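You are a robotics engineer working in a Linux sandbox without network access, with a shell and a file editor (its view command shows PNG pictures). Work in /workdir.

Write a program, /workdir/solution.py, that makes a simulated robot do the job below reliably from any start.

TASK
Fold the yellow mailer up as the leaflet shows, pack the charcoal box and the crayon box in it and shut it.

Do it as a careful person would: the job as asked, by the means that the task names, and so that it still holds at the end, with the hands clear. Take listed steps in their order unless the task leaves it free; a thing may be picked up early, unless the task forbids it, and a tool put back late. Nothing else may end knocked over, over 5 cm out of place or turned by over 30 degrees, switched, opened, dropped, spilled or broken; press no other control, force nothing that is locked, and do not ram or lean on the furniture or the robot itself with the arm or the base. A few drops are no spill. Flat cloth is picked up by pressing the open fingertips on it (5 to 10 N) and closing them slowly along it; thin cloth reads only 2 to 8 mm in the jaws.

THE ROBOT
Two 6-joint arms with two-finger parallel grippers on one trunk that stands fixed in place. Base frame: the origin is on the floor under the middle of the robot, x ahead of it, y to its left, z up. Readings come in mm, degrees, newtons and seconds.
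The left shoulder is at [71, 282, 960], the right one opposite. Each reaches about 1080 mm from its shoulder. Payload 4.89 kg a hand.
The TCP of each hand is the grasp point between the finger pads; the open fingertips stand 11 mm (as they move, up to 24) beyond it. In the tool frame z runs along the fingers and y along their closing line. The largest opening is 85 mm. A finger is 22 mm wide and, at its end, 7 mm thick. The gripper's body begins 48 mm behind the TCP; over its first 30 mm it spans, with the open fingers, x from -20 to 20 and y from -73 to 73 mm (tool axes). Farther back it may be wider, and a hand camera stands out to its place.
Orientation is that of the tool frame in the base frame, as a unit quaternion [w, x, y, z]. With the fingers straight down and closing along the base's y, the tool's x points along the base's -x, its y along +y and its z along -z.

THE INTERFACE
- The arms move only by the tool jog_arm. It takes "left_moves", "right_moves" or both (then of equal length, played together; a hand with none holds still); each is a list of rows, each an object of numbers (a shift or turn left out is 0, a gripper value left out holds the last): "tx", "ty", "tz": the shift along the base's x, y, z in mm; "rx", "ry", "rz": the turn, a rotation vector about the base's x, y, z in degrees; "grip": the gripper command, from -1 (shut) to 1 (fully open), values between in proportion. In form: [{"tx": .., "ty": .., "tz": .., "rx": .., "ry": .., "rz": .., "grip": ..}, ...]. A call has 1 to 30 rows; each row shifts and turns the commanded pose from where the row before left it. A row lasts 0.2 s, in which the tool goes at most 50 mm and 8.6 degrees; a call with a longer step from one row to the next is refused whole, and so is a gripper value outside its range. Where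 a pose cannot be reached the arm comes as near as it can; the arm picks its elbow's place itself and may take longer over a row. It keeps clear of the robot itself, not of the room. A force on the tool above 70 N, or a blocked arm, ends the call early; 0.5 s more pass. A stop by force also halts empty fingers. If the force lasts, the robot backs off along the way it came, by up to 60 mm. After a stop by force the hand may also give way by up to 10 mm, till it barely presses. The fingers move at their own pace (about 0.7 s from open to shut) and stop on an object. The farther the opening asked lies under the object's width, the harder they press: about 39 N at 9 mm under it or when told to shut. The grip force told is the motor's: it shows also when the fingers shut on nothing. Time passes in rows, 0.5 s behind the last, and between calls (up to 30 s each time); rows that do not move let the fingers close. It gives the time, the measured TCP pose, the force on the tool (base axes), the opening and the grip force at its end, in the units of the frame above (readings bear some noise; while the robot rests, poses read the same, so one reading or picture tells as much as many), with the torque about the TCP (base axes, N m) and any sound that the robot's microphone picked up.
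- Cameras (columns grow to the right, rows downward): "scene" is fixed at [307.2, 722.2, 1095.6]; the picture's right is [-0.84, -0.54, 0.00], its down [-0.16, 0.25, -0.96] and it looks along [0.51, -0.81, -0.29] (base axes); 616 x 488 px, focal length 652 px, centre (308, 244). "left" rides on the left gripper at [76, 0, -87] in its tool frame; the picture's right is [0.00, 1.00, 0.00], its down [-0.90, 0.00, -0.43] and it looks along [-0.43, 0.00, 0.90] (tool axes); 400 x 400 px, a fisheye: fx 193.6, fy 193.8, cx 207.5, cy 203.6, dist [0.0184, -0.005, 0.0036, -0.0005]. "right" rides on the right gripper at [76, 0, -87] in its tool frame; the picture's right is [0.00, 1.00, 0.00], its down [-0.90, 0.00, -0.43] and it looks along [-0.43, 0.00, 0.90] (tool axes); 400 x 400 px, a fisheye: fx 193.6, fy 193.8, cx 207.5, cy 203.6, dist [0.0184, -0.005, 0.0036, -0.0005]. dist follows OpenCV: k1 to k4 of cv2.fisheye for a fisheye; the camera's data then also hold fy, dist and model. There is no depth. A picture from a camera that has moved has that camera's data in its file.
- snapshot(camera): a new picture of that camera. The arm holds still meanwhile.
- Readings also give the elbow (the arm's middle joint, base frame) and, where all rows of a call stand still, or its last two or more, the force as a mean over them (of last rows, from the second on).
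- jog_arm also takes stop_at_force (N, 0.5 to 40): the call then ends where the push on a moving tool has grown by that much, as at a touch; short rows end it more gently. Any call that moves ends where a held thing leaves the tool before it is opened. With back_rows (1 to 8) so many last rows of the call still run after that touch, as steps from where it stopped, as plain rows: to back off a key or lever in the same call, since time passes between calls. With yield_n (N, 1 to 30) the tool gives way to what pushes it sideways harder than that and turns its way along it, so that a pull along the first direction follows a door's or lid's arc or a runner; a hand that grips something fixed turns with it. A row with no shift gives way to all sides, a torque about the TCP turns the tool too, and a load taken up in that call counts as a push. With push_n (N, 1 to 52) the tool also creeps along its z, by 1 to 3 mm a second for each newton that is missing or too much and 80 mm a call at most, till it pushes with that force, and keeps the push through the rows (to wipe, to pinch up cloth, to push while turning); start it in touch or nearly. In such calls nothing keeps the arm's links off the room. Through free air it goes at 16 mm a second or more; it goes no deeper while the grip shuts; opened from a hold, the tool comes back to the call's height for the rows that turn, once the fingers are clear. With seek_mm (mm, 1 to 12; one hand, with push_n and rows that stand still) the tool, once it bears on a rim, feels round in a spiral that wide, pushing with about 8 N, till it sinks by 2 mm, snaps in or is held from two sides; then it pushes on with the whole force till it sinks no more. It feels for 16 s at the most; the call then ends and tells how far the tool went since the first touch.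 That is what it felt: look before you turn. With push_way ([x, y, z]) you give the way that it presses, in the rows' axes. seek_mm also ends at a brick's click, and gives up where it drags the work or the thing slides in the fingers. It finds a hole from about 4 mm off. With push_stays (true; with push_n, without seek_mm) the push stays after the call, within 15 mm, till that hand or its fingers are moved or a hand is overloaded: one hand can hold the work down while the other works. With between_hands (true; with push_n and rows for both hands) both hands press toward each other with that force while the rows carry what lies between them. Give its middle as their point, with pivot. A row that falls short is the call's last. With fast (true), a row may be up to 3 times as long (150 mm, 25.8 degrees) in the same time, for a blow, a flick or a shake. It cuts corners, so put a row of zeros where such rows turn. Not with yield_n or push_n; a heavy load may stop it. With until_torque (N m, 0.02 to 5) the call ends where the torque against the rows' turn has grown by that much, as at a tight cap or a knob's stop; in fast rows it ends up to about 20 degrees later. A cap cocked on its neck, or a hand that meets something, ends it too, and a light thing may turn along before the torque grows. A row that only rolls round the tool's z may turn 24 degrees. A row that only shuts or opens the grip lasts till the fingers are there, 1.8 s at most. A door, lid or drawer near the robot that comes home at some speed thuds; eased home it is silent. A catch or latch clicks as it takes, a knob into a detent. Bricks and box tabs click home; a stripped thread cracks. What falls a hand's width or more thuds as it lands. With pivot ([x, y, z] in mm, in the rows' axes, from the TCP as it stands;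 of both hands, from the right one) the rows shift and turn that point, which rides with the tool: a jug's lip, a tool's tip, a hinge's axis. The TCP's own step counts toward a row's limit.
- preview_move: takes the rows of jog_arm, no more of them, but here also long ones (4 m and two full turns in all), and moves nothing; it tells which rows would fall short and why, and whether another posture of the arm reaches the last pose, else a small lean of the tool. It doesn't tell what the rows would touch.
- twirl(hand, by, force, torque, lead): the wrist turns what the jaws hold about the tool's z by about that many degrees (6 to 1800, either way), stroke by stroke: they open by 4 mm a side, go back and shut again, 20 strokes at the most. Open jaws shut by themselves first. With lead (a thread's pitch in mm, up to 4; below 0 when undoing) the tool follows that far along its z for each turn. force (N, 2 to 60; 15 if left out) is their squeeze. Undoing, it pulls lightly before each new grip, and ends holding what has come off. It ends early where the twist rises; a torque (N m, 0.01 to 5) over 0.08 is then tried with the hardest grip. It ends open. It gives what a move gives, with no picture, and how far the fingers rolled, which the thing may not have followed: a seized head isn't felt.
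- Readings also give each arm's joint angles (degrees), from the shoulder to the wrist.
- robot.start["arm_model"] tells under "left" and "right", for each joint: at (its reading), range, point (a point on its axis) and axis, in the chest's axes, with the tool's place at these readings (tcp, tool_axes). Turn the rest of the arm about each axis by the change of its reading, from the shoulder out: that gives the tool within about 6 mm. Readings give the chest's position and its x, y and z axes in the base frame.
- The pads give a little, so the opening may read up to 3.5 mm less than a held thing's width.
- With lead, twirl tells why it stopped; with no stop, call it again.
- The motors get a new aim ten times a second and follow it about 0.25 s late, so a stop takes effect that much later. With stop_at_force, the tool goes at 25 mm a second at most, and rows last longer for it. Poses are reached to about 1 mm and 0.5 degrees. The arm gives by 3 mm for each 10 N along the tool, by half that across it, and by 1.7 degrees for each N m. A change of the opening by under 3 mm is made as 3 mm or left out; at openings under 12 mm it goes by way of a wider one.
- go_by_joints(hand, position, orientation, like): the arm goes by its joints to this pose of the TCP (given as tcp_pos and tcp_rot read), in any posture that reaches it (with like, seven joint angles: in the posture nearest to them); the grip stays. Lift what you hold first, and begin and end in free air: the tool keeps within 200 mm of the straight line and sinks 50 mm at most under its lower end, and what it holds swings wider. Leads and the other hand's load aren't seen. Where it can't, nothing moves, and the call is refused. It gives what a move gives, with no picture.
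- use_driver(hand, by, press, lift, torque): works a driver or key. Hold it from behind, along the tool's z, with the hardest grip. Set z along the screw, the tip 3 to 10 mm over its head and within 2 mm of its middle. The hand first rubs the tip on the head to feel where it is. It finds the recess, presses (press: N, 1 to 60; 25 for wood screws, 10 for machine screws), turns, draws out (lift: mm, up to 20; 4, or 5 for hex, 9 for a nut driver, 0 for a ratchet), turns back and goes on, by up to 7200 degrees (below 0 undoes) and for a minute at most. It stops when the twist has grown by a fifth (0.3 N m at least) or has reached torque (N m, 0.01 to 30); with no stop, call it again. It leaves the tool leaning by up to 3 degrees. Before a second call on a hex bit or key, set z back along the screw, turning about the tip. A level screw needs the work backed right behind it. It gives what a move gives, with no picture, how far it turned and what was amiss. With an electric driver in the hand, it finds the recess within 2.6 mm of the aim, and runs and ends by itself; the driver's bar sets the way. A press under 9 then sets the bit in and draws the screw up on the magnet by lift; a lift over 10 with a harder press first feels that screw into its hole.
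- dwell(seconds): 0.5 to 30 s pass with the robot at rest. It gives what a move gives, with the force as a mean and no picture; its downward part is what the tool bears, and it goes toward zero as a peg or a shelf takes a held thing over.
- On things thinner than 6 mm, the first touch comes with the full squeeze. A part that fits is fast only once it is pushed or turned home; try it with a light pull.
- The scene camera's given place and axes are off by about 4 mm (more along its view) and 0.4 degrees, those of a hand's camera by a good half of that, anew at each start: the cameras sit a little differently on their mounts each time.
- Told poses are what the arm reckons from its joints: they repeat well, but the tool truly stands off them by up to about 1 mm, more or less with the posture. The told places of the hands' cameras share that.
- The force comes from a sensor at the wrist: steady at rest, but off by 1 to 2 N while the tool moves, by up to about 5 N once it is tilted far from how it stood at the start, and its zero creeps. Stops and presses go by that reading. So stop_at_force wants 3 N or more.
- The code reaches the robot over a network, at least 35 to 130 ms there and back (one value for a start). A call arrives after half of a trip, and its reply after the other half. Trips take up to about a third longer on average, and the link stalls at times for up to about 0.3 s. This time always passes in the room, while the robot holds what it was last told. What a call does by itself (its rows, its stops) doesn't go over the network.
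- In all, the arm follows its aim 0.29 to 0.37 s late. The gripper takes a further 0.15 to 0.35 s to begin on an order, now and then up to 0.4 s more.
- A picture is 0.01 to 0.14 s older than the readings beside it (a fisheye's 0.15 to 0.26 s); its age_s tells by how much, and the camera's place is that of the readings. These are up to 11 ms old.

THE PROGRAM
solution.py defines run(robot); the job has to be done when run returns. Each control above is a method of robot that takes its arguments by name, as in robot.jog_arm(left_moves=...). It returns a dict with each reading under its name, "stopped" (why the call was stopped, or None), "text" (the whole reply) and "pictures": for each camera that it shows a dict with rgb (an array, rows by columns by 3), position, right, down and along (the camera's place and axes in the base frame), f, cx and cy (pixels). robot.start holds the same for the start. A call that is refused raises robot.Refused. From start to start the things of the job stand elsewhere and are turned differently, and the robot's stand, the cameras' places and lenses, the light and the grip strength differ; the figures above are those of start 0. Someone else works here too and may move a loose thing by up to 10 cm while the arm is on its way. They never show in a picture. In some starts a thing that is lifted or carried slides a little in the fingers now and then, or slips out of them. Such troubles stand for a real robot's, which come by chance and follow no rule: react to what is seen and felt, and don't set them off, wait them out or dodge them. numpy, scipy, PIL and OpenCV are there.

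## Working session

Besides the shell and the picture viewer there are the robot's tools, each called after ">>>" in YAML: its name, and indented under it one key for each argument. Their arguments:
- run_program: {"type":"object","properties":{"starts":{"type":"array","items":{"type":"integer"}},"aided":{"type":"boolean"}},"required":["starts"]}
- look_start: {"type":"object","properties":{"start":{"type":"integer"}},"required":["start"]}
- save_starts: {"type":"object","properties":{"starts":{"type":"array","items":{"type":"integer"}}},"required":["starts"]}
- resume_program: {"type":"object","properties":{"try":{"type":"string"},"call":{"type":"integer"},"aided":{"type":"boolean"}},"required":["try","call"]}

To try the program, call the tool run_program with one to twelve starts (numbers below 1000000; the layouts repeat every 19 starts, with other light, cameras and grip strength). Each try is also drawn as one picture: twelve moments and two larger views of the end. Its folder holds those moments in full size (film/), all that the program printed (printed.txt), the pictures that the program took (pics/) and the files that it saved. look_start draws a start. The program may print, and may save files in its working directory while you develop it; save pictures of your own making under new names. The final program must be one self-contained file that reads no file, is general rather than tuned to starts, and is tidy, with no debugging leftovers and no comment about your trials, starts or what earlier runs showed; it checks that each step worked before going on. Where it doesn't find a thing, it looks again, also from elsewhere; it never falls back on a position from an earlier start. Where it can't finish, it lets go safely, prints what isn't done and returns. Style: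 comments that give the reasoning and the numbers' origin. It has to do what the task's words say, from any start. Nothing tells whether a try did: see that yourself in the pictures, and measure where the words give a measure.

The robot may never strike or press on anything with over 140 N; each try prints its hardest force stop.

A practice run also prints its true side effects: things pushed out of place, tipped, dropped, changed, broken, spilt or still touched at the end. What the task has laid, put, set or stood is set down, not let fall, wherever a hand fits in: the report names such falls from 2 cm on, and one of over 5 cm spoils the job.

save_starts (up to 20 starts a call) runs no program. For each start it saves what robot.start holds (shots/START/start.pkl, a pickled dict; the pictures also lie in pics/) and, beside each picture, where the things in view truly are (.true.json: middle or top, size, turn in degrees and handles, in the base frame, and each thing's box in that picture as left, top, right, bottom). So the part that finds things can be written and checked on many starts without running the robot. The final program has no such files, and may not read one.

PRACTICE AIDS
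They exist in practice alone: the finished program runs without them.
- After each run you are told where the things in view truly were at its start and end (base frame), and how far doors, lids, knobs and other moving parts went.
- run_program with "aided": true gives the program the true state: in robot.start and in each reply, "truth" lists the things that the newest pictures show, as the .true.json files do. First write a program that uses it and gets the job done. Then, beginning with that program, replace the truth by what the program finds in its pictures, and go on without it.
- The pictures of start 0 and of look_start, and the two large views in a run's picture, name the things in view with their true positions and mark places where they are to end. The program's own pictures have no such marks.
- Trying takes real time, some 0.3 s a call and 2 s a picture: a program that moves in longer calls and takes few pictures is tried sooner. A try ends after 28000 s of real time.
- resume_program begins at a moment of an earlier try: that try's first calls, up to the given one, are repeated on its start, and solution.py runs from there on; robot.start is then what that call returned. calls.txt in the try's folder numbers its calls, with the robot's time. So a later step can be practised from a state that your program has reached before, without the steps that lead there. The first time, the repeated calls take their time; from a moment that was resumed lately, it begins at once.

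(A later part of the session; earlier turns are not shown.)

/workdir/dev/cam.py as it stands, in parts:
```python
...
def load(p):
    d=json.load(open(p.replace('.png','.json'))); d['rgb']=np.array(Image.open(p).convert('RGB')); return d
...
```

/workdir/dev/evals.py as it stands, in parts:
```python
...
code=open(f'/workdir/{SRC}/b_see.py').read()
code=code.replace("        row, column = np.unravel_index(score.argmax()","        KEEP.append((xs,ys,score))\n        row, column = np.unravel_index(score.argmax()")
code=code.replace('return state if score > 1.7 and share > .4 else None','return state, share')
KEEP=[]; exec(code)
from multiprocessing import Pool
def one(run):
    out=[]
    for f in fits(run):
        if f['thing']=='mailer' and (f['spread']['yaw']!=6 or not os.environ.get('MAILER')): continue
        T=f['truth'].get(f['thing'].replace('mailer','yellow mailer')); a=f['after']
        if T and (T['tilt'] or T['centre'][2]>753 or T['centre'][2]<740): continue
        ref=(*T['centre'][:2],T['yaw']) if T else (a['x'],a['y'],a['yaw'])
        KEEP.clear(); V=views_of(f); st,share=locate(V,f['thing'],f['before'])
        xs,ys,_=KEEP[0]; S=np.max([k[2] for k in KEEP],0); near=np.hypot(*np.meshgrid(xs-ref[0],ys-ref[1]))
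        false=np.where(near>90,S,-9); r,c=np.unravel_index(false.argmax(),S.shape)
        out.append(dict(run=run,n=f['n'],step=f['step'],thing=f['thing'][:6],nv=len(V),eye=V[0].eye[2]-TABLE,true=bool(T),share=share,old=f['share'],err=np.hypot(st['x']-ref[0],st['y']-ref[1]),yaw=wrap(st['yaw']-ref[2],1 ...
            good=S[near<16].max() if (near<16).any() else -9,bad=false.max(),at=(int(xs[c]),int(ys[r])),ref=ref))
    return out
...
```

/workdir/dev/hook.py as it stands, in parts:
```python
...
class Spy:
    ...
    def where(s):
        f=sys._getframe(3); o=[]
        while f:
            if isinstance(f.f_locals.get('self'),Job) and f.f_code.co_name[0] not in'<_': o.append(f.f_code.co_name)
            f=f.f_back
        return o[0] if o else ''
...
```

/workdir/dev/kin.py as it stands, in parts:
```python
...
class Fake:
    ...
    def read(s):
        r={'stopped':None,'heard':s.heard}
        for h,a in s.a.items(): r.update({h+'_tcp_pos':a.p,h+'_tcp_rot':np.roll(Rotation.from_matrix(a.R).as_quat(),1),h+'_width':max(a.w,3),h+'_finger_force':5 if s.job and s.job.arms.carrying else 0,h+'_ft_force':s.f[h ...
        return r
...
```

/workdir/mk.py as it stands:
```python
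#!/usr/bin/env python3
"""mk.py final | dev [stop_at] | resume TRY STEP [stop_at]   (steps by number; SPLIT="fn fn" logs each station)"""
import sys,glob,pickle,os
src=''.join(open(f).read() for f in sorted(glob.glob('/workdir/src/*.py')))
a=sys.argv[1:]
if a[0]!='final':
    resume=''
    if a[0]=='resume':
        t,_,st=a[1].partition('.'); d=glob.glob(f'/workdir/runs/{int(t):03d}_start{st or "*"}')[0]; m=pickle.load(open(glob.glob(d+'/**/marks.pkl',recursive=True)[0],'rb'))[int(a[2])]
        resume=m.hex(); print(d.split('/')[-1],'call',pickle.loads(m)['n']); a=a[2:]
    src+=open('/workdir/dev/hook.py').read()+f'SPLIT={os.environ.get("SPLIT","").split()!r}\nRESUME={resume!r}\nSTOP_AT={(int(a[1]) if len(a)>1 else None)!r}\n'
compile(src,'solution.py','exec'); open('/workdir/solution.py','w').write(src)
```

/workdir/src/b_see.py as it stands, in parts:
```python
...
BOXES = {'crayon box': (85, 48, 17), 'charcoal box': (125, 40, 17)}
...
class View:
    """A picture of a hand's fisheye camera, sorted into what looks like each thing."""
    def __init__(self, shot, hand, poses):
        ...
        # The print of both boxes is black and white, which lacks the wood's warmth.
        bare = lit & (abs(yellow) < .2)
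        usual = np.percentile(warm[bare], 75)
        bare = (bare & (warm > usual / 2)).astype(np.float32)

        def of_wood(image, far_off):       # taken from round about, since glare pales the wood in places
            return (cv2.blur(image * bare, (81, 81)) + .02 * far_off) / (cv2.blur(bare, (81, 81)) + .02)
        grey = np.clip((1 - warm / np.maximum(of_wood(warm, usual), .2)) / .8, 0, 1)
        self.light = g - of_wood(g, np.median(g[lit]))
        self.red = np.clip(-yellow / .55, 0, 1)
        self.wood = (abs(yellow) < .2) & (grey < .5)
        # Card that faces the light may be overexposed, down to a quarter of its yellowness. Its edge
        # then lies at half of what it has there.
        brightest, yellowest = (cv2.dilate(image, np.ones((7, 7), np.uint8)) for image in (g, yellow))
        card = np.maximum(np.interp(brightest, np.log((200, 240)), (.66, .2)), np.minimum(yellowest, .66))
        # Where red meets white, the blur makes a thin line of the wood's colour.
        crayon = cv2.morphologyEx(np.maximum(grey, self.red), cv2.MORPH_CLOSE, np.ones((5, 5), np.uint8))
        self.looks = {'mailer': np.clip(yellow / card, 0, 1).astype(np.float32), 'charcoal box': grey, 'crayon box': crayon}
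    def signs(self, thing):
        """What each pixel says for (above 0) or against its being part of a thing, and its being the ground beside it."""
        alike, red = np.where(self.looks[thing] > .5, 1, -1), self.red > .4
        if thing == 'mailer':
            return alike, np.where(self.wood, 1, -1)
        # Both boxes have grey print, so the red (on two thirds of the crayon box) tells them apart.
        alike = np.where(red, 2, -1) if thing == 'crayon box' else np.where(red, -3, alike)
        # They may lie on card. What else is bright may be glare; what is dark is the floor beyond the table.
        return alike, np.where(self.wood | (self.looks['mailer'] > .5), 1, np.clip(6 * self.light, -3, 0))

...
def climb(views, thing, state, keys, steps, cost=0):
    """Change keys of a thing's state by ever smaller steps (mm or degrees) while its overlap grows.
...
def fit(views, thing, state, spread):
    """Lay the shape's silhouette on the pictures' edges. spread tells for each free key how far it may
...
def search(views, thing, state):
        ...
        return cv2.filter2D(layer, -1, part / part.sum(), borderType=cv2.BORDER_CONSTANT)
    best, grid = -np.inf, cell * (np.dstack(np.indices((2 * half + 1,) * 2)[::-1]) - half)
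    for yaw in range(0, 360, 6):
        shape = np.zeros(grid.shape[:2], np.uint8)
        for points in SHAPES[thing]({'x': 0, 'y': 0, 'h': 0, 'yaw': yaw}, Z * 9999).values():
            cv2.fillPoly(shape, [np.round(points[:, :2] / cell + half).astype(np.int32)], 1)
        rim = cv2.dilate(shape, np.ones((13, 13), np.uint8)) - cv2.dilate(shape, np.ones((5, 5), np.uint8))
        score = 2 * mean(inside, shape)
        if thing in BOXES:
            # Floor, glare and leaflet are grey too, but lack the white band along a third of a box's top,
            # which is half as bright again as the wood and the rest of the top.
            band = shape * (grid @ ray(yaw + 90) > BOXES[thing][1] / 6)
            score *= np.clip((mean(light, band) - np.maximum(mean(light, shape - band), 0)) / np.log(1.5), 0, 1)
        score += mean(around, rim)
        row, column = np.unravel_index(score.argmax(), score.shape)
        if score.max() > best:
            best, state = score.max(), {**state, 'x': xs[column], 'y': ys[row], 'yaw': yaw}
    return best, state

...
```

View /workdir/v/m.png

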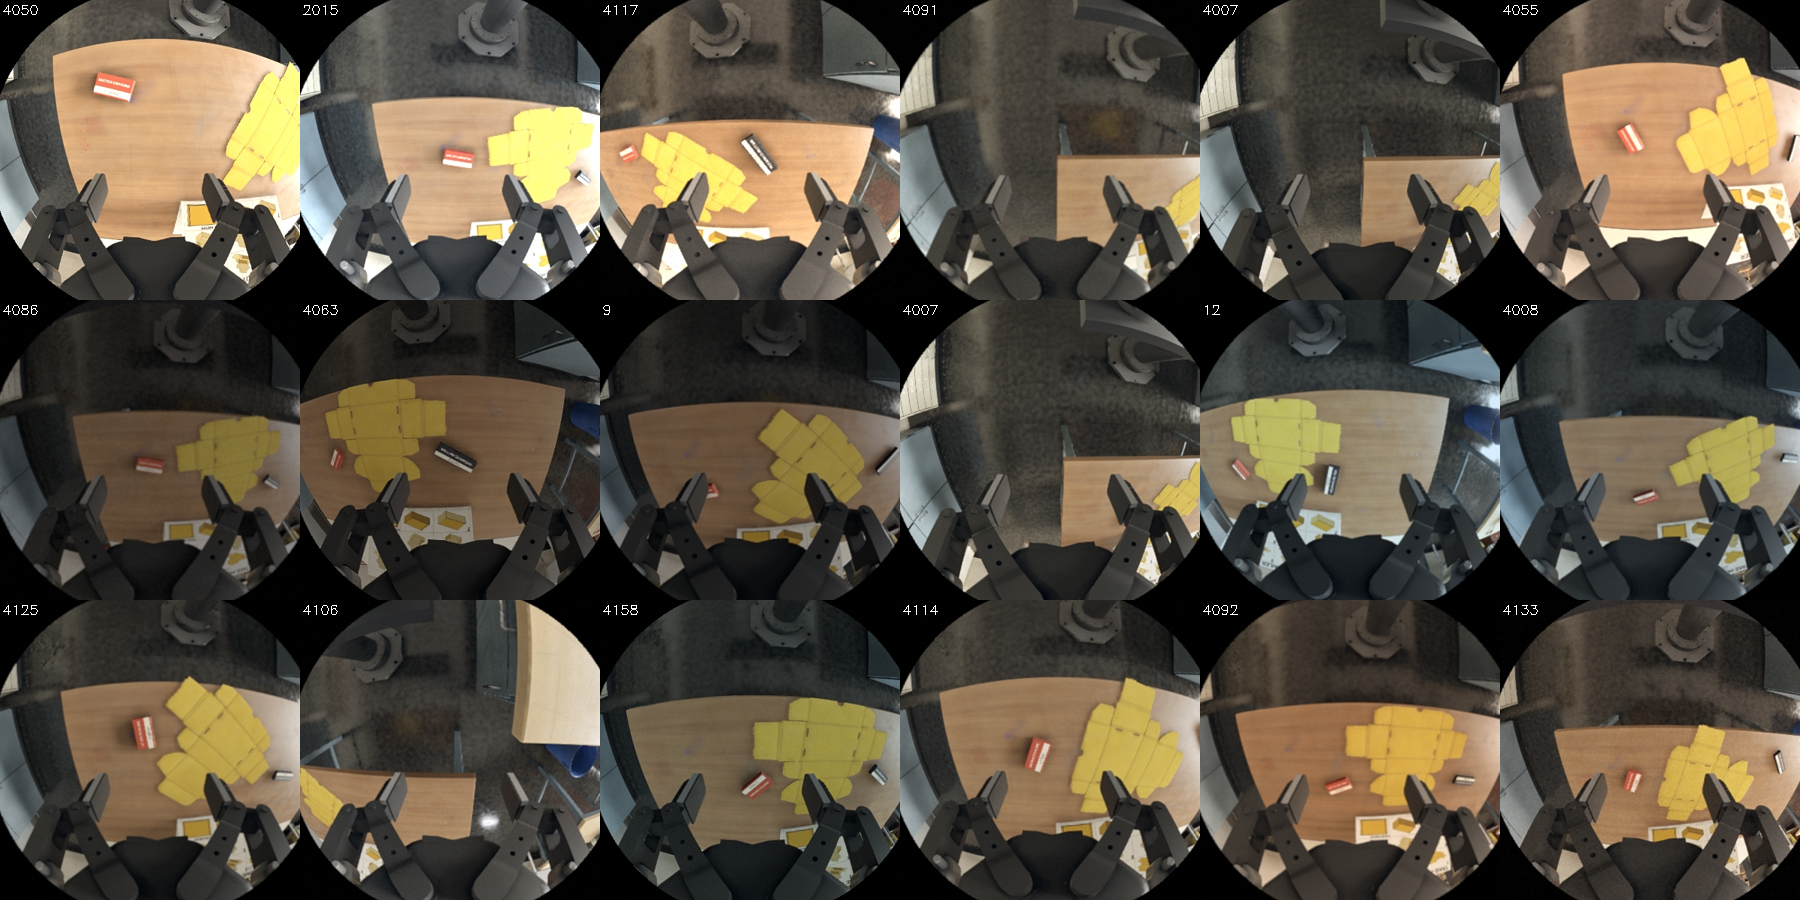

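```bash
cd /workdir && rm -rf src_v3 && cp -r src src_v3 && python3 - <<'E'
p='dev/off.py'; s=open(p).read()
s+='''
import os
def views_of(f):
    out=[]
    for v in f['views']:
        rgb=cv2.imdecode(v['shot']['rgb'],1); V=View({**v['shot'],'rgb':rgb},v['hand'],v['poses'])
        if os.environ.get('G'):
            k=float(os.environ['G'])/np.median(rgb[...,1][V.wood&V.free&(rgb[...,1]>60)])
            V=View({**v['shot'],'rgb':np.clip(rgb*k,0,255).round().astype(np.uint8)},v['hand'],v['poses'])
        out.append(V)
    return out
'''
open(p,'w').write(s)
E
cat > dev/b.py <<'E'
import pickle,numpy as np,sys
R=pickle.load(open(f'/tmp/evals_{sys.argv[1]}.pkl','rb'))
for th in('crayon','charco','mailer'):
  for nm,c in(('far',lambda x:x['eye']>300),('mid',lambda x:200<x['eye']<300),('close',lambda x:x['eye']<200)):
    a=[x for x in R if x['thing']==th and c(x)]; r=[x for x in a if x['err']<20]
    if a: print(th,nm,len(r),'/',len(a),'FP',sum(x['err']>=20 and x['bad']>1.7 and x['share']>.4 for x in a),'rej',sum(x['good']<1.7 or x['share']<.4 for x in r),'good',np.percentile([x['good'] for x in r],(0,2,10,50)).round(2),'bad',np.percentile([x['bad'] for x in r],(100,98,90)).round(2),'share',np.percentile([x['share'] for x in r],(0,2,10,50)).round(2))
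E
for g in "" 180 72; do echo G=$g; G=$g M=-9 python3 dev/evals.py src | head -2; python3 dev/b.py src; done
```

```text
G=
crayon 314 margin pct [-0.38, 1.13, 1.35, 1.47] share p5 0.82 close err mean 1.73 max 4.8 yaw 0.7
charco 330 margin pct [-0.1, 0.69, 1.0, 1.16] share p5 0.65 close err mean 2.16 max 6.7 yaw 1.8
crayon far 84 / 84 FP 0 rej 3 good [1.27 1.43 2.46 2.73] bad [1.   0.99 0.99] share [0.44 0.51 0.79 0.9 ]
crayon mid 77 / 77 FP 0 rej 0 good [2.17 2.18 2.24 2.49] bad [1. 1. 1.] share [0.79 0.84 0.88 0.92]
crayon close 149 / 153 FP 0 rej 0 good [1.9  2.04 2.17 2.38] bad [1. 1. 1.] share [0.78 0.87 0.92 0.97]
charco far 91 / 91 FP 0 rej 0 good [1.84 1.85 2.08 2.34] bad [1.5  1.41 1.37] share [0.51 0.51 0.6  0.83]
charco mid 77 / 77 FP 0 rej 0 good [2.17 2.22 2.3  2.43] bad [1.64 1.54 1.14] share [0.88 0.9  0.92 0.95]
charco close 157 / 162 FP 0 rej 4 good [0.9  1.44 1.95 2.14] bad [1.97 1.44 1.24] share [0.52 0.67 0.94 1.  ]
G=180
crayon 314 margin pct [-0.49, 0.2, 0.5, 0.7] share p5 0.62 close err mean 1.83 max 4.8 yaw 1.1
charco 330 margin pct [-0.1, 0.38, 0.69, 0.94] share p5 0.60 close err mean 2.14 max 5.8 yaw 1.8
crayon far 84 / 84 FP 0 rej 44 good [1.2  1.22 1.38 1.7 ] bad [1.   0.99 0.99] share [0.45 0.55 0.67 0.87]
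crayon mid 77 / 77 FP 0 rej 28 good [1.37 1.39 1.49 1.78] bad [1. 1. 1.] share [0.81 0.84 0.88 0.93]
crayon close 142 / 153 FP 0 rej 77 good [1.06 1.15 1.31 1.65] bad [1. 1. 1.] share [0.63 0.75 0.85 0.93]
charco far 91 / 91 FP 0 rej 18 good [1.42 1.47 1.62 1.93] bad [1.34 1.33 1.3 ] share [0.49 0.5  0.58 0.81]
charco mid 77 / 77 FP 0 rej 0 good [1.8  1.84 2.03 2.3 ] bad [1.25 1.24 1.13] share [0.89 0.9  0.91 0.94]
charco close 156 / 162 FP 0 rej 38 good [0.91 1.25 1.47 1.96] bad [1.55 1.43 1.16] share [0.52 0.67 0.92 1.  ]
G=72
Still running in the background as job /tmp/bash_jobs.1000/271e61a3df98 (pid 6929).
```

```bash
cd /workdir && sleep 100; cat /tmp/bash_jobs.1000/271e61a3df98/stdout | tail -9; rm -rf srcA; cp -r src srcA; python3 - <<'E'
p='srcA/b_see.py'; s=open(p).read()
s=s.replace("""        self.light = g - of_wood(g, np.median(g[lit]))
""","""        # How much brighter than the wood. What is overexposed is brighter still than it reads.
        self.light = g - of_wood(g, np.median(g[lit])) + np.interp(g, np.log((235, 260)), (0, .3))
""")
s=s.replace("""        if thing in BOXES:
            # Floor, glare and leaflet are grey too, but lack the white band along a third of a box's top,
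""","""        if thing == 'charcoal box':
            # Floor, glare and leaflet are grey too, but lack the white band along a third of this box's top,
""")
open(p,'w').write(s)
E
nproc; (for g in 180 "" 72; do echo G=$g; G=$g M=-9 python3 dev/evals.py srcA | head -2; python3 dev/b.py srcA; cp /tmp/evals_srcA.pkl /tmp/evals_srcA$g.pkl; done) > /tmp/A.txt 2>&1 & sleep 440; cat /tmp/A.txt
```

```text
crayon 314 margin pct [-0.49, 0.2, 0.5, 0.7] share p5 0.62 close err mean 1.83 max 4.8 yaw 1.1
charco 330 margin pct [-0.1, 0.38, 0.69, 0.94] share p5 0.60 close err mean 2.14 max 5.8 yaw 1.8
crayon far 84 / 84 FP 0 rej 44 good [1.2  1.22 1.38 1.7 ] bad [1.   0.99 0.99] share [0.45 0.55 0.67 0.87]
crayon mid 77 / 77 FP 0 rej 28 good [1.37 1.39 1.49 1.78] bad [1. 1. 1.] share [0.81 0.84 0.88 0.93]
crayon close 142 / 153 FP 0 rej 77 good [1.06 1.15 1.31 1.65] bad [1. 1. 1.] share [0.63 0.75 0.85 0.93]
charco far 91 / 91 FP 0 rej 18 good [1.42 1.47 1.62 1.93] bad [1.34 1.33 1.3 ] share [0.49 0.5  0.58 0.81]
charco mid 77 / 77 FP 0 rej 0 good [1.8  1.84 2.03 2.3 ] bad [1.25 1.24 1.13] share [0.89 0.9  0.91 0.94]
charco close 156 / 162 FP 0 rej 38 good [0.91 1.25 1.47 1.96] bad [1.55 1.43 1.16] share [0.52 0.67 0.92 1.  ]
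G=72
2
G=180
crayon 314 margin pct [0.33, 0.99, 1.37, 1.53] share p5 0.63 close err mean 1.99 max 12.9 yaw 5.2
charco 330 margin pct [-0.15, 0.38, 0.7, 0.92] share p5 0.60 close err mean 2.14 max 5.8 yaw 1.8
crayon far 84 / 84 FP 0 rej 10 good [1.32 1.33 1.67 2.  ] bad [0.59 0.56 0.56] share [0.45 0.55 0.67 0.87]
crayon mid 77 / 77 FP 0 rej 9 good [1.56 1.61 1.7  2.08] bad [0.59 0.55 0.54] share [0.81 0.84 0.88 0.93]
crayon close 150 / 153 FP 0 rej 24 good [0.44 0.87 1.56 1.94] bad [1.1  0.44 0.44] share [0.   0.59 0.8  0.93]
charco far 91 / 91 FP 0 rej 0 good [1.96 2.01 2.15 2.43] bad [1.88 1.68 1.6 ] share [0.49 0.5  0.58 0.81]
charco mid 77 / 77 FP 0 rej 0 good [2.19 2.24 2.31 2.43] bad [2.02 1.84 1.73] share [0.89 0.9  0.91 0.94]
charco close 156 / 162 FP 0 rej 3 good [1.08 1.79 2.01 2.15] bad [2.19 1.93 1.66] share [0.52 0.67 0.92 1.  ]
G=
```

```bash
cd /workdir && tail -8 /tmp/bash_jobs.1000/271e61a3df98/stdout; pkill -f dev/evals.py; sleep 1; pkill -f dev/evals.py; sleep 1;  pkill -f dev/evals.py; python3 - <<'E'
p='srcA/b_see.py'; s=open(p).read()
s=s.replace("(0, .3))","(0, .2))").replace("alike = np.where(red, 2, -1) if thing","alike = 1.5 * red if thing")
open(p,'w').write(s)
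E
for g in 180 72 ""; do echo G=$g; G=$g M=-9 python3 dev/evals.py srcA > /tmp/A$g.txt; head -2 /tmp/A$g.txt; python3 dev/b.py srcA; cp /tmp/evals_srcA.pkl /tmp/evals_srcA$g.pkl; done
```

```text
crayon 314 margin pct [-0.4, 1.03, 1.27, 1.39] share p5 0.78 close err mean 1.73 max 4.9 yaw 0.8
charco 330 margin pct [-0.17, 0.67, 0.95, 1.15] share p5 0.63 close err mean 2.32 max 12.5 yaw 1.9
crayon far 84 / 84 FP 0 rej 3 good [1.19 1.35 2.35 2.67] bad [1.   0.99 0.99] share [0.45 0.5  0.75 0.88]
crayon mid 77 / 77 FP 0 rej 0 good [2.   2.02 2.15 2.4 ] bad [1. 1. 1.] share [0.79 0.84 0.87 0.91]
crayon close 149 / 153 FP 0 rej 0 good [1.74 1.95 2.14 2.33] bad [1. 1. 1.] share [0.76 0.87 0.92 0.97]
charco far 91 / 91 FP 0 rej 0 good [1.78 1.81 2.01 2.26] bad [1.41 1.39 1.34] share [0.51 0.53 0.62 0.83]
charco mid 77 / 77 FP 0 rej 0 good [2.12 2.15 2.25 2.4 ] bad [1.48 1.37 1.08] share [0.88 0.89 0.91 0.95]
charco close 157 / 162 FP 0 rej 5 good [0.64 1.39 1.89 2.13] bad [1.97 1.41 1.2 ] share [0.51 0.62 0.89 1.  ]
G=180
crayon 314 margin pct [-0.23, 1.06, 1.28, 1.4] share p5 0.63 close err mean 1.88 max 4.8 yaw 3.0
charco 330 margin pct [-0.08, 0.36, 0.72, 1.01] share p5 0.60 close err mean 2.14 max 5.8 yaw 1.8
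crayon far 84 / 84 FP 0 rej 0 good [2.13 2.14 2.31 2.48] bad [1.18 1.06 1.04] share [0.45 0.55 0.67 0.87]
crayon mid 77 / 77 FP 0 rej 0 good [2.27 2.3  2.35 2.54] bad [1.04 1.04 1.03] share [0.81 0.84 0.88 0.93]
crayon close 149 / 153 FP 0 rej 1 good [1.61 1.84 2.12 2.32] bad [1.06 1.06 1.05] share [0.26 0.6  0.81 0.93]
charco far 91 / 91 FP 0 rej 0 good [1.8  1.89 2.01 2.35] bad [1.84 1.55 1.5 ] share [0.49 0.5  0.58 0.81]
charco mid 77 / 77 FP 0 rej 0 good [2.19 2.23 2.3  2.43] bad [1.98 1.83 1.48] share [0.89 0.9  0.91 0.94]
charco close 156 / 162 FP 0 rej 4 good [1.02 1.62 1.9  2.11] bad [2.06 1.89 1.55] share [0.52 0.67 0.92 1.  ]
G=72
crayon 314 margin pct [-0.15, 1.43, 1.54, 1.64] share p5 0.78 close err mean 1.73 max 4.9 yaw 0.8
charco 330 margin pct [-0.17, 0.67, 0.95, 1.15] share p5 0.63 close err mean 2.32 max 12.5 yaw 1.9
crayon far 84 / 84 FP 0 rej 0 good [2.26 2.35 2.73 2.86] bad [1.16 1.06 1.03] share [0.45 0.5  0.75 0.88]
crayon mid 77 / 77 FP 0 rej 0 good [2.54 2.54 2.63 2.74] bad [1.02 1.02 1.02] share [0.79 0.84 0.87 0.91]
crayon close 149 / 153 FP 0 rej 0 good [2.37 2.39 2.47 2.56] bad [1.06 1.05 1.04] share [0.76 0.87 0.92 0.97]
charco far 91 / 91 FP 0 rej 0 good [1.78 1.81 2.01 2.26] bad [1.41 1.39 1.34] share [0.51 0.53 0.62 0.83]
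charco mid 77 / 77 FP 0 rej 0 good [2.12 2.15 2.25 2.4 ] bad [1.48 1.37 1.08] share [0.88 0.89 0.91 0.95]
charco close 157 / 162 FP 0 rej 5 good [0.64 1.39 1.89 2.13] bad [1.97 1.41 1.2 ] share [0.51 0.62 0.89 1.  ]
G=
Still running in the background as job /tmp/bash_jobs.1000/f3fedd0eac4c (pid 7151).
```

```bash
cd /workdir && tail -8 /tmp/bash_jobs.1000/f3fedd0eac4c/stdout; cat /tmp/bash_jobs.1000/f3fedd0eac4c/stderr; python3 - <<'E'
import pickle
for n in ('srcA','srcA180'):
  print(n)
  for x in pickle.load(open(f'/tmp/evals_{n}.pkl','rb')):
    if x['good']<1.85 or x['err']>8 or x['share']<.5 or x['good']-x['bad']<.3:
        print(x['run'],x['n'],x['step'],x['thing'],x['nv'],'eye %d'%x['eye'],'T' if x['true'] else '-','share %.2f err %.1f good %.2f bad %.2f'%(x['share'],x['err'],x['good'],x['bad']),x['at'],'ref %d,%d'%x['ref'][:2])
E
```

```text
crayon 314 margin pct [-0.15, 1.45, 1.56, 1.66] share p5 0.82 close err mean 1.73 max 4.8 yaw 0.7
charco 330 margin pct [-0.1, 0.71, 1.0, 1.15] share p5 0.65 close err mean 2.16 max 6.7 yaw 1.8
crayon far 84 / 84 FP 0 rej 0 good [2.3  2.4  2.76 2.88] bad [1.18 1.06 1.04] share [0.44 0.51 0.79 0.9 ]
crayon mid 77 / 77 FP 0 rej 0 good [2.56 2.59 2.66 2.76] bad [1.03 1.03 1.02] share [0.79 0.84 0.88 0.92]
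crayon close 149 / 153 FP 0 rej 0 good [2.38 2.42 2.5  2.59] bad [1.06 1.06 1.05] share [0.78 0.87 0.92 0.97]
charco far 91 / 91 FP 0 rej 0 good [1.85 1.85 2.11 2.37] bad [1.5  1.42 1.38] share [0.51 0.51 0.6  0.83]
charco mid 77 / 77 FP 0 rej 0 good [2.17 2.25 2.31 2.43] bad [1.64 1.63 1.19] share [0.88 0.9  0.92 0.95]
charco close 157 / 162 FP 0 rej 4 good [0.9  1.44 1.98 2.15] bad [1.97 1.45 1.27] share [0.52 0.67 0.94 1.  ]
cp: '/tmp/evals_srcA.pkl' and '/tmp/evals_srcA.pkl' are the same file
srcA
039.3 285 14 charco 1 eye 147 T share 1.00 err 1.2 good 1.84 bad 1.00 (628, 284) ref 688,380
041.13 19 1 charco 1 eye 147 T share 1.00 err 2.5 good 2.09 bad 1.97 (564, 500) ref 653,277
041.18 19 1 charco 1 eye 148 T share 0.98 err 2.2 good 1.77 bad 1.00 (760, 224) ref 699,319
044.20 7 0 crayon 1 eye 147 - share 0.95 err 10.9 good 2.45 bad 1.00 (732, -336) ref 685,-245
044.25 276 12 charco 1 eye 146 - share 0.98 err 9.2 good 2.11 bad 1.15 (656, 576) ref 679,379
044.28 19 1 charco 1 eye 147 - share 0.94 err 246.3 good 0.13 bad 1.32 (728, 372) ref 488,316
044.28 22 1 charco 1 eye 147 - share 1.00 err 6.6 good 0.90 bad 1.00 (588, 256) ref 750,375
047.1019 19 1 charco 1 eye 147 - share 0.98 err 0.0 good 1.14 bad 1.00 (776, 312) ref 857,185
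047.33 4 -1 charco 2 eye 352 - share 0.81 err 0.3 good 1.85 bad 1.11 (1012, -192) ref 880,416
047.611 19 1 charco 1 eye 147 - share 0.94 err 0.0 good 1.40 bad 1.00 (636, 280) ref 578,390
048.11 4 -1 crayon 2 eye 352 T share 0.96 err 10.7 good 3.07 bad 0.99 (636, -112) ref 652,-408
048.2 283 12 charco 1 eye 146 T share 0.10 err 63.7 good 1.37 bad 1.08 (668, 544) ref 684,455
048.3 19 1 charco 1 eye 148 T share 0.01 err 112.5 good 0.82 bad 1.00 (624, 320) ref 725,396
049.1 32 1 charco 1 eye 147 T share 0.15 err 199.4 good 1.16 bad 1.25 (628, 584) ref 757,413
049.1 37 1 charco 2 eye 352 T share 0.91 err 8.1 good 2.42 bad 1.23 (996, 192) ref 757,413
049.11 4 -1 crayon 2 eye 353 T share 0.99 err 10.8 good 3.08 bad 0.99 (636, -112) ref 652,-408
049.2 259 11 crayon 1 eye 147 T share 0.00 err 29.9 good 0.66 bad 1.02 (688, -376) ref 776,-357
049.7 7 0 crayon 1 eye 147 T share 0.91 err 39.7 good 0.94 bad 1.53 (732, -192) ref 729,-283
049.9 259 11 crayon 1 eye 148 T share 0.15 err 44.0 good 0.46 bad 1.23 (692, -388) ref 784,-390
050.0 10 0 crayon 1 eye 147 T share 0.00 err 124.6 good 0.64 bad 1.00 (828, -324) ref 1000,-336
050.1 273 11 crayon 2 eye 352 T share 0.48 err 1.2 good 2.41 bad 1.05 (644, -240) ref 644,-117
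050.1 277 11 crayon 2 eye 352 T share 0.44 err 3.2 good 2.36 bad 1.02 (616, -316) ref 644,-117
050.2 4 -1 charco 2 eye 352 T share 0.77 err 3.2 good 1.85 bad 1.12 (1032, 188) ref 861,270
050.2 22 1 charco 1 eye 147 T share 0.98 err 2.2 good 1.07 bad 1.03 (1048, 212) ref 959,269
050.2 33 1 charco 1 eye 146 T share 0.79 err 3.0 good 1.80 bad 1.00 (772, 252) ref 886,305
050.3 19 1 charco 1 eye 148 T share 0.95 err 26.3 good 0.77 bad 1.00 (616, 288) ref 728,408
srcA180
039.3 285 14 charco 1 eye 147 T share 1.00 err 1.1 good 1.61 bad 1.24 (652, 572) ref 688,380
041.13 19 1 charco 1 eye 147 T share 1.00 err 2.5 good 2.07 bad 1.77 (564, 420) ref 653,277
041.17 19 1 charco 1 eye 148 T share 0.93 err 4.5 good 1.84 bad 1.00 (764, 264) ref 684,341
041.18 19 1 charco 1 eye 148 T share 0.99 err 2.1 good 1.77 bad 1.00 (760, 224) ref 699,319
044.20 7 0 crayon 1 eye 147 - share 0.63 err 12.0 good 2.12 bad 1.00 (732, -336) ref 685,-245
044.25 276 12 charco 1 eye 146 - share 0.98 err 9.2 good 2.11 bad 1.50 (656, 576) ref 679,379
044.28 19 1 charco 1 eye 147 - share 0.94 err 246.3 good 0.13 bad 1.32 (728, 372) ref 488,316
044.28 22 1 charco 1 eye 147 - share 1.00 err 6.7 good 1.02 bad 1.00 (588, 256) ref 750,375
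047.1019 19 1 charco 1 eye 147 - share 0.98 err 0.0 good 1.18 bad 1.00 (764, 292) ref 857,185
047.52 7 0 crayon 1 eye 147 - share 0.26 err 4.2 good 1.61 bad 1.00 (820, -144) ref 830,-45
047.611 19 1 charco 1 eye 147 - share 0.96 err 0.1 good 1.42 bad 1.00 (700, 324) ref 578,390
048.0 298 12 charco 1 eye 147 T share 1.00 err 1.0 good 2.28 bad 2.06 (652, 540) ref 690,380
048.1 7 0 crayon 1 eye 147 T share 0.60 err 3.0 good 1.83 bad 1.00 (748, -316) ref 685,-235
048.11 4 -1 crayon 2 eye 352 T share 0.99 err 9.5 good 2.81 bad 0.99 (636, -112) ref 652,-408
048.2 283 12 charco 1 eye 146 T share 0.05 err 62.2 good 1.17 bad 1.21 (692, 600) ref 684,455
048.2 288 12 charco 2 eye 352 T share 0.49 err 0.5 good 2.59 bad 1.50 (572, 556) ref 684,455
048.3 19 1 charco 1 eye 148 T share 0.00 err 114.8 good 0.78 bad 1.00 (624, 320) ref 725,396
048.3 295 12 charco 1 eye 147 T share 1.00 err 1.6 good 1.82 bad 1.26 (664, 568) ref 686,380
049.0 296 12 charco 1 eye 147 T share 1.00 err 1.4 good 2.22 bad 1.97 (652, 540) ref 689,379
049.1 7 0 crayon 1 eye 147 T share 0.64 err 3.3 good 1.83 bad 1.00 (748, -316) ref 685,-235
049.1 32 1 charco 1 eye 147 T share 0.09 err 143.9 good 1.01 bad 1.11 (684, 512) ref 757,413
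049.1 37 1 charco 2 eye 352 T share 0.88 err 8.8 good 2.21 bad 1.45 (996, 192) ref 757,413
049.10 19 1 charco 1 eye 148 T share 0.96 err 1.0 good 2.06 bad 1.78 (568, 528) ref 688,325
049.11 4 -1 crayon 2 eye 353 T share 0.99 err 9.8 good 2.79 bad 0.99 (636, -112) ref 652,-408
049.2 259 11 crayon 1 eye 147 T share 0.00 err 24.9 good 0.66 bad 1.02 (688, -376) ref 776,-357
049.7 7 0 crayon 1 eye 147 T share 0.83 err 39.8 good 0.90 bad 1.49 (740, -192) ref 729,-283
049.9 259 11 crayon 1 eye 148 T share 0.15 err 44.0 good 0.42 bad 1.19 (692, -388) ref 784,-390
050.0 10 0 crayon 1 eye 147 T share 0.00 err 124.6 good 0.64 bad 1.00 (828, -324) ref 1000,-336
050.1 7 0 crayon 1 eye 147 T share 0.57 err 3.4 good 1.84 bad 1.00 (744, -328) ref 685,-235
050.1 273 11 crayon 2 eye 352 T share 0.48 err 1.7 good 2.41 bad 1.06 (644, -240) ref 644,-117
050.1 277 11 crayon 2 eye 352 T share 0.45 err 2.5 good 2.36 bad 1.04 (620, -320) ref 644,-117
050.10 19 1 charco 1 eye 147 T share 0.96 err 1.1 good 2.01 bad 1.79 (572, 528) ref 688,325
050.2 4 -1 charco 2 eye 352 T share 0.70 err 3.2 good 1.80 bad 1.25 (652, 620) ref 861,270
050.2 22 1 charco 1 eye 147 T share 0.07 err 129.0 good 1.08 bad 1.09 (1048, 212) ref 959,269
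050.2 33 1 charco 1 eye 146 T share 0.80 err 3.0 good 1.82 bad 1.04 (1072, 200) ref 886,305
050.3 19 1 charco 1 eye 148 T share 0.01 err 200.0 good 0.74 bad 1.00 (616, 288) ref 728,408
050.3 322 12 charco 1 eye 147 T share 1.00 err 1.6 good 1.75 bad 1.31 (660, 572) ref 686,380
050.4 275 12 charco 1 eye 147 T share 0.99 err 2.0 good 2.15 bad 1.86 (592, 596) ref 622,432
```

```bash
cd /workdir && python3 - <<'E'
p='dev/evals.py'; s=open(p).read()
s=s.replace("        out.append(dict(run=run,","""        yaw=6*int(np.argmax([k[2][r,c] for k in KEEP])); _,fs=climb(V,f['thing'],{**f['before'],'x':xs[c],'y':ys[r],'yaw':yaw},('x','y','yaw'),(4,2))
        fs,fshare=fit(V,f['thing'],fs,{'x':10,'y':10,'yaw':6,**{(v.hand,2):4 for v in V}})
        out.append(dict(fshare=fshare,run=run,""")
s=s.replace("        T=f['truth']","        if os.environ.get('THING','') not in f['thing']: continue\n        T=f['truth']")
s=s.replace("code=code.replace('return state if score > 1.7 and share > .4 else None','return state, share')","import re; code=re.sub('return state if s.* else None','return state, share',code)")
open(p,'w').write(s)
E
cat > dev/c.py <<'E'
import pickle,numpy as np,sys
R=pickle.load(open(f'/tmp/evals_{sys.argv[1]}.pkl','rb')); r=[x for x in R if x['err']<20]
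print('true',[(round(float(x['good']),2),round(float(x['share']),2)) for x in sorted(r,key=lambda x:x['good']+x['share'])[:12]])
print('false',[(x['run'],int(x['eye']),round(float(x['bad']),2),round(float(x['fshare']),2)) for x in sorted(r,key=lambda x:-x['bad']-x['fshare'])[:12]])
E
for g in 180 ""; do THING=charc G=$g M=-9 python3 dev/evals.py srcA >/dev/null 2>&1; python3 dev/c.py srcA; done
```

```text
true [(1.02, 1.0), (1.18, 0.98), (1.42, 0.96), (1.96, 0.5), (1.8, 0.7), (1.87, 0.66), (1.89, 0.66), (1.87, 0.68), (1.9, 0.68), (1.98, 0.6), (1.91, 0.69), (1.61, 1.0)]
false [('047.611', 352, 1.52, 0.78), ('050.10', 147, 1.79, 0.43), ('044.22', 352, 1.4, 0.82), ('047.1019', 352, 1.56, 0.66), ('048.3', 354, 1.36, 0.85), ('049.1', 146, 1.26, 0.93), ('044.24', 353, 1.55, 0.64), ('050.3', 353, 1.38, 0.81), ('048.3', 353, 1.38, 0.81), ('048.0', 147, 2.06, 0.13), ('050.2', 352, 1.35, 0.81), ('039.3', 352, 1.35, 0.81)]
true [(0.9, 1.0), (1.07, 0.98), (1.14, 0.98), (1.4, 0.94), (1.85, 0.52), (2.02, 0.53), (1.9, 0.66), (1.92, 0.66), (1.8, 0.79), (1.85, 0.77), (2.01, 0.6), (1.93, 0.72)]
false [('049.1', 146, 1.45, 0.93), ('048.2', 353, 1.19, 1.0), ('047.611', 352, 1.35, 0.8), ('039.2', 352, 1.18, 0.97), ('041.11', 353, 1.43, 0.73), ('048.2', 353, 1.15, 1.0), ('049.2', 352, 1.14, 1.0), ('049.11', 353, 1.42, 0.71), ('050.2', 352, 1.28, 0.84), ('050.2', 352, 1.12, 1.0), ('048.2', 353, 1.12, 1.0), ('048.3', 354, 1.28, 0.83)]
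```

```bash
cd /workdir && cp srcA/b_see.py src/b_see.py && rm -rf srcA && diff src_v3/b_see.py src/b_see.py; ./mk.py dev && cat dev/sum.sh dev/lg.sh
```

```text
134c134,135
<         self.light = g - of_wood(g, np.median(g[lit]))
---
>         # How much brighter than the wood. What is overexposed is brighter still than it reads.
>         self.light = g - of_wood(g, np.median(g[lit])) + np.interp(g, np.log((235, 260)), (0, .2))
151c152
<         alike = np.where(red, 2, -1) if thing == 'crayon box' else np.where(red, -3, alike)
---
>         alike = 1.5 * red if thing == 'crayon box' else np.where(red, -3, alike)
303,304c304,305
<         if thing in BOXES:
<             # Floor, glare and leaflet are grey too, but lack the white band along a third of a box's top,
---
>         if thing == 'charcoal box':
>             # Floor, glare and leaflet are grey too, but lack the white band along a third of this box's top,
#!/bin/sh
# sum.sh RUN : per start, the retries, setbacks and clicks
for d in /workdir/runs/$(printf %03d $1)_start*; do
  echo "${d##*start}: $(grep -E '^--- |HEARD|Traceback' $d/log.txt | sed -E 's/^([0-9]+) [a-z_]+ ([LR]+) .*HEARD (.*)/\1\2:\3/; s/click, click/cc/; s/; the commanded.*//' | cut -c1-90 | tr '\n' '|') $(grep -v '^While' $d/printed.txt | head -1 | cut -c1-60)"
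done
#!/bin/sh
# lg.sh RUN FROM TO : the log between two steps (numbers), without the lines that tell nothing new
case $1 in *.*) st=${1#*.};; *) st='*';; esac
d=$(ls -d /workdir/runs/$(printf %03d ${1%.*})_start$st)
sed -n "/===== $2 /,/===== ${3:-zzz} /p" $d/log.txt | sed -E 's/ w0.0\/[0-9]+N//g' | cut -c1-190 | grep -v 'snap $' | grep -vE '^[0-9]+ [a-z_]+ ([LR]+|dwel) ([lr][-0-9,]* )?$'
```

>>> run_program:
  starts: [2015,4050,4117,4086,4063,4007,4055,4052,4102,4133,4008,4092]
  aided: true

```text
start 2015: the program ran to its end; ended at 885 s after 400 calls; force stops 0; side effects: none; picture: runs/061_start2015/film.png
truly, at the start (base frame, mm): yellow mailer middle [631.0, 72.0, 741.0], turned -80.0 degrees; charcoal box middle [792.0, 328.0, 748.0], turned 64.0 degrees; yellow mailer inside top [634.0, 72.0, 743.0], turned -80.0 degrees; crayon box middle [685.0, -235.0, 748.0], turned 79.0 degrees; yellow mailer left inner wall middle [599.0, 258.0, 741.0], turned to 0.0 degrees (shut 90.0, open 0.0); yellow mailer left wall top middle [604.0, 225.0, 741.0], turned to 0.0 degrees (shut 90.0, open 0.0); yellow mailer left outer wall middle [610.0, 191.0, 741.0], turned to -0.0 degrees (shut 90.0, open 0.0); yellow mailer left front ear middle [530.0, 167.0, 741.0], turned to -0.0 degrees (shut 90.0, open 0.0); yellow mailer right inner wall middle [662.0, -114.0, 741.0], turned to 0.0 degrees (shut 90.0, open 0.0); yellow mailer right wall top middle [657.0, -81.0, 741.0], turned to 0.0 degrees (shut 90.0, open 0.0); yellow mailer left back ear middle [694.0, 195.0, 741.0], turned to 0.0 degrees (shut 90.0, open 0.0); yellow mailer right front ear middle [567.0, -52.0, 741.0], turned to -0.0 degrees (shut 90.0, open 0.0); yellow mailer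 right outer wall middle [651.0, -48.0, 741.0], turned to -0.0 degrees (shut 90.0, open 0.0); yellow mailer left lid wing middle [779.0, 200.0, 741.0], turned to 0.0 degrees (shut 90.0, open 0.0); yellow mailer front wall middle [548.0, 57.0, 741.0], turned to 0.0 degrees (shut 90.0, open 0.0); yellow mailer right back ear middle [731.0, -24.0, 741.0], turned to 0.0 degrees (shut 90.0, open 0.0)
truly, at the end (base frame, mm): yellow mailer right wall top middle [661.0, -81.0, 803.0], turned to 80.9 degrees (shut 90.0, open 0.0); yellow mailer left wall top middle [654.0, 94.0, 803.0], turned to 84.6 degrees (shut 90.0, open 0.0); yellow mailer right outer wall middle [661.0, -84.0, 772.0], turned to 89.6 degrees (shut 90.0, open 0.0); yellow mailer left outer wall middle [654.0, 98.0, 772.0], turned to 89.6 degrees (shut 90.0, open 0.0); yellow mailer right inner wall middle [661.0, -77.0, 774.0], turned to 98.4 degrees (shut 90.0, open 0.0); yellow mailer left inner wall middle [654.0, 91.0, 773.0], turned to 94.7 degrees (shut 90.0, open 0.0); yellow mailer lid middle [658.0, 7.0, 800.0], turned to 91.3 degrees (shut 90.0, open 0.0); yellow mailer front wall middle [603.0, 5.0, 772.0], turned to 89.2 degrees (shut 90.0, open 0.0)
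truly, parts that move: yellow mailer left inner wall turns from 90 (shut) to 0 (open) degrees: 0 at the start, 0 to 110.8 on the way, 94.7 at the end; yellow mailer left wall top turns from 90 (shut) to 0 (open) degrees: 0 at the start, -1.1 to 86 on the way, 84.6 at the end; yellow mailer left outer wall turns from 90 (shut) to 0 (open) degrees: -0 at the start, -0 to 92.3 on the way, 89.6 at the end; yellow mailer left front ear turns from 90 (shut) to 0 (open) degrees: -0 at the start, -10 to 151.3 on the way, 89.5 at the end; yellow mailer right inner wall turns from 90 (shut) to 0 (open) degrees: 0 at the start, 0 to 99.7 on the way, 98.4 at the end; yellow mailer right wall top turns from 90 (shut) to 0 (open) degrees: 0 at the start, -1.2 to 99 on the way, 80.9 at the end; yellow mailer left back ear turns from 90 (shut) to 0 (open) degrees: 0 at the start, -0.7 to 155.3 on the way, 89.5 at the end; yellow mailer right front ear turns from 90 (shut) to 0 (open) degrees: -0 at the start, -10 to 149.6 on the way, 89.5 at the end
While trying to put the crayon box aside: stopped in row 6 (right hand): the held thing left the tool; the commanded pose is now the measured one
While trying to pack the charcoal box: stopped in row 20 (left hand): the held thing left the tool; the commanded pose is now the measured one
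The mailer is folded, packed and shut.
calls 400 real 1315s step 15 again {0: 2, 12: 2}

start 4050: the program ran to its end; ended at 851 s after 371 calls; force stops 0; side effects: none; picture: runs/061_start4050/film.png
truly, at the start (base frame, mm): yellow mailer middle [711.0, 14.0, 741.0], turned -26.0 degrees; charcoal box middle [638.0, 381.0, 748.0], turned -98.0 degrees; yellow mailer inside top [712.0, 17.0, 743.0], turned -26.0 degrees; crayon box middle [620.0, -418.0, 748.0], turned 72.0 degrees; yellow mailer left lid wing middle [691.0, 209.0, 741.0], turned to 0.0 degrees (shut 90.0, open 0.0); yellow mailer left back ear middle [646.0, 137.0, 741.0], turned to 0.0 degrees (shut 90.0, open 0.0); yellow mailer left inner wall middle [540.0, 95.0, 741.0], turned to 0.0 degrees (shut 90.0, open 0.0); yellow mailer left wall top middle [570.0, 81.0, 741.0], turned to -0.0 degrees (shut 90.0, open 0.0); yellow mailer left outer wall middle [601.0, 66.0, 741.0], turned to -0.0 degrees (shut 90.0, open 0.0); yellow mailer lid middle [783.0, 165.0, 741.0], turned to -0.0 degrees (shut 90.0, open 0.0); yellow mailer right front ear middle [775.0, -109.0, 741.0], turned to -0.0 degrees (shut 90.0, open 0.0); yellow mailer back wall middle [747.0, 90.0, 741.0], turned to -0.0 degrees (shut 90.0, open 0.0); yellow mailer tuck flap middle [817.0, 236.0, 741.0], turned to -0.0 degrees (shut 90.0, open 0.0); yellow mailer left front ear middle [574.0, -13.0, 741.0], turned to -0.0 degrees (shut 90.0, open 0.0); yellow mailer front wall middle [674.0, -62.0, 741.0], turned to 0.0 degrees (shut 90.0, open 0.0); yellow mailer right wall top middle [851.0, -53.0, 741.0], turned to 0.0 degrees (shut 90.0, open 0.0)
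truly, at the end (base frame, mm): yellow mailer right wall top middle [662.0, -89.0, 803.0], turned to 80.4 degrees (shut 90.0, open 0.0); yellow mailer left wall top middle [658.0, 86.0, 803.0], turned to 80.7 degrees (shut 90.0, open 0.0); yellow mailer right outer wall middle [662.0, -92.0, 772.0], turned to 89.6 degrees (shut 90.0, open 0.0); yellow mailer left outer wall middle [658.0, 90.0, 772.0], turned to 89.6 degrees (shut 90.0, open 0.0); yellow mailer right inner wall middle [662.0, -85.0, 774.0], turned to 98.9 degrees (shut 90.0, open 0.0); yellow mailer right lid wing middle [663.0, -78.0, 778.0], turned to 96.4 degrees (shut 90.0, open 0.0); yellow mailer left inner wall middle [658.0, 82.0, 774.0], turned to 98.5 degrees (shut 90.0, open 0.0); yellow mailer lid middle [660.0, -1.0, 800.0], turned to 91.3 degrees (shut 90.0, open 0.0); yellow mailer front wall middle [606.0, -3.0, 772.0], turned to 89.2 degrees (shut 90.0, open 0.0); leaflet middle [1063.0, -42.0, 873.0], turned -93.0 degrees
truly, parts that move: yellow mailer left lid wing turns from 90 (shut) to 0 (open) degrees: 0 at the start, 0 to 165.8 on the way, 96 at the end; yellow mailer left back ear turns from 90 (shut) to 0 (open) degrees: 0 at the start, -0.8 to 155.7 on the way, 89.5 at the end; yellow mailer left inner wall turns from 90 (shut) to 0 (open) degrees: 0 at the start, 0 to 109.9 on the way, 98.5 at the end; yellow mailer left wall top turns from 90 (shut) to 0 (open) degrees: -0 at the start, -0.7 to 83 on the way, 80.7 at the end; yellow mailer left outer wall turns from 90 (shut) to 0 (open) degrees: -0 at the start, -0 to 92.1 on the way, 89.6 at the end; yellow mailer lid turns from 90 (shut) to 0 (open) degrees: -0 at the start, -20 to 91.3 on the way, 91.3 at the end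; yellow mailer right front ear turns from 90 (shut) to 0 (open) degrees: -0 at the start, -10.1 to 151.5 on the way, 89.5 at the end; yellow mailer back wall turns from 90 (shut) to 0 (open) degrees: -0 at the start, -0 to 140.6 on the way, 91.2 at the end
The mailer is folded, packed and shut.
calls 371 real 1254s step 15 again {}

start 4117: the program ran to its end; ended at 827 s after 364 calls; force stops 0; side effects: none; picture: runs/061_start4117/film.png
truly, at the start (base frame, mm): yellow mailer middle [738.0, 66.0, 741.0], turned -124.0 degrees; charcoal box middle [653.0, 277.0, 748.0], turned 35.0 degrees; yellow mailer inside top [742.0, 63.0, 743.0], turned -124.0 degrees; crayon box middle [652.0, -209.0, 748.0], turned -75.0 degrees; yellow mailer right inner wall middle [633.0, -91.0, 741.0], turned to 0.0 degrees (shut 90.0, open 0.0); yellow mailer right lid wing middle [820.0, -113.0, 741.0], turned to 0.0 degrees (shut 90.0, open 0.0); yellow mailer right back ear middle [745.0, -73.0, 741.0], turned to 0.0 degrees (shut 90.0, open 0.0); yellow mailer right wall top middle [651.0, -63.0, 741.0], turned to 0.0 degrees (shut 90.0, open 0.0); yellow mailer right outer wall middle [670.0, -35.0, 741.0], turned to -0.0 degrees (shut 90.0, open 0.0); yellow mailer front wall middle [669.0, 113.0, 741.0], turned to 0.0 degrees (shut 90.0, open 0.0); yellow mailer left front ear middle [732.0, 204.0, 741.0], turned to -0.0 degrees (shut 90.0, open 0.0); yellow mailer right front ear middle [607.0, 20.0, 741.0], turned to -0.0 degrees (shut 90.0, open 0.0); yellow mailer lid middle [877.0, -28.0, 741.0], turned to -0.0 degrees (shut 90.0, open 0.0); yellow mailer left outer wall middle [806.0, 166.0, 741.0], turned to -0.0 degrees (shut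 90.0, open 0.0); yellow mailer back wall middle [808.0, 18.0, 741.0], turned to -0.0 degrees (shut 90.0, open 0.0); yellow mailer tuck flap middle [943.0, -73.0, 741.0], turned to -0.0 degrees (shut 90.0, open 0.0)
truly, at the end (base frame, mm): yellow mailer right wall top middle [662.0, -84.0, 803.0], turned to 80.5 degrees (shut 90.0, open 0.0); yellow mailer left wall top middle [659.0, 91.0, 803.0], turned to 79.5 degrees (shut 90.0, open 0.0); yellow mailer right outer wall middle [662.0, -88.0, 772.0], turned to 89.6 degrees (shut 90.0, open 0.0); yellow mailer left outer wall middle [659.0, 94.0, 772.0], turned to 89.6 degrees (shut 90.0, open 0.0); yellow mailer right inner wall middle [662.0, -81.0, 774.0], turned to 98.7 degrees (shut 90.0, open 0.0); yellow mailer left inner wall middle [659.0, 87.0, 774.0], turned to 99.7 degrees (shut 90.0, open 0.0); yellow mailer lid middle [661.0, 3.0, 800.0], turned to 91.5 degrees (shut 90.0, open 0.0); yellow mailer front wall middle [606.0, 2.0, 772.0], turned to 89.3 degrees (shut 90.0, open 0.0)
truly, parts that move: yellow mailer right inner wall turns from 90 (shut) to 0 (open) degrees: 0 at the start, 0 to 103.5 on the way, 98.7 at the end; yellow mailer right lid wing turns from 90 (shut) to 0 (open) degrees: 0 at the start, -19.5 to 167.2 on the way, 96.9 at the end; yellow mailer right back ear turns from 90 (shut) to 0 (open) degrees: 0 at the start, -10.7 to 153.4 on the way, 89.5 at the end; yellow mailer right wall top turns from 90 (shut) to 0 (open) degrees: 0 at the start, -1 to 99.2 on the way, 80.5 at the end; yellow mailer right outer wall turns from 90 (shut) to 0 (open) degrees: -0 at the start, -0 to 90.4 on the way, 89.6 at the end; yellow mailer front wall turns from 90 (shut) to 0 (open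) degrees: 0 at the start, 0 to 137.7 on the way, 89.3 at the end; yellow mailer left front ear turns from 90 (shut) to 0 (open) degrees: -0 at the start, -5.8 to 152.5 on the way, 89.5 at the end; yellow mailer right front ear turns from 90 (shut) to 0 (open) degrees: -0 at the start, -5.8 to 151.2 on the way, 89.5 at the end
The mailer is folded, packed and shut.
calls 364 real 1230s step 15 again {}

start 4086: the program ran to its end; ended at 843 s after 360 calls; force stops 0; side effects: none; picture: runs/061_start4086/film.png
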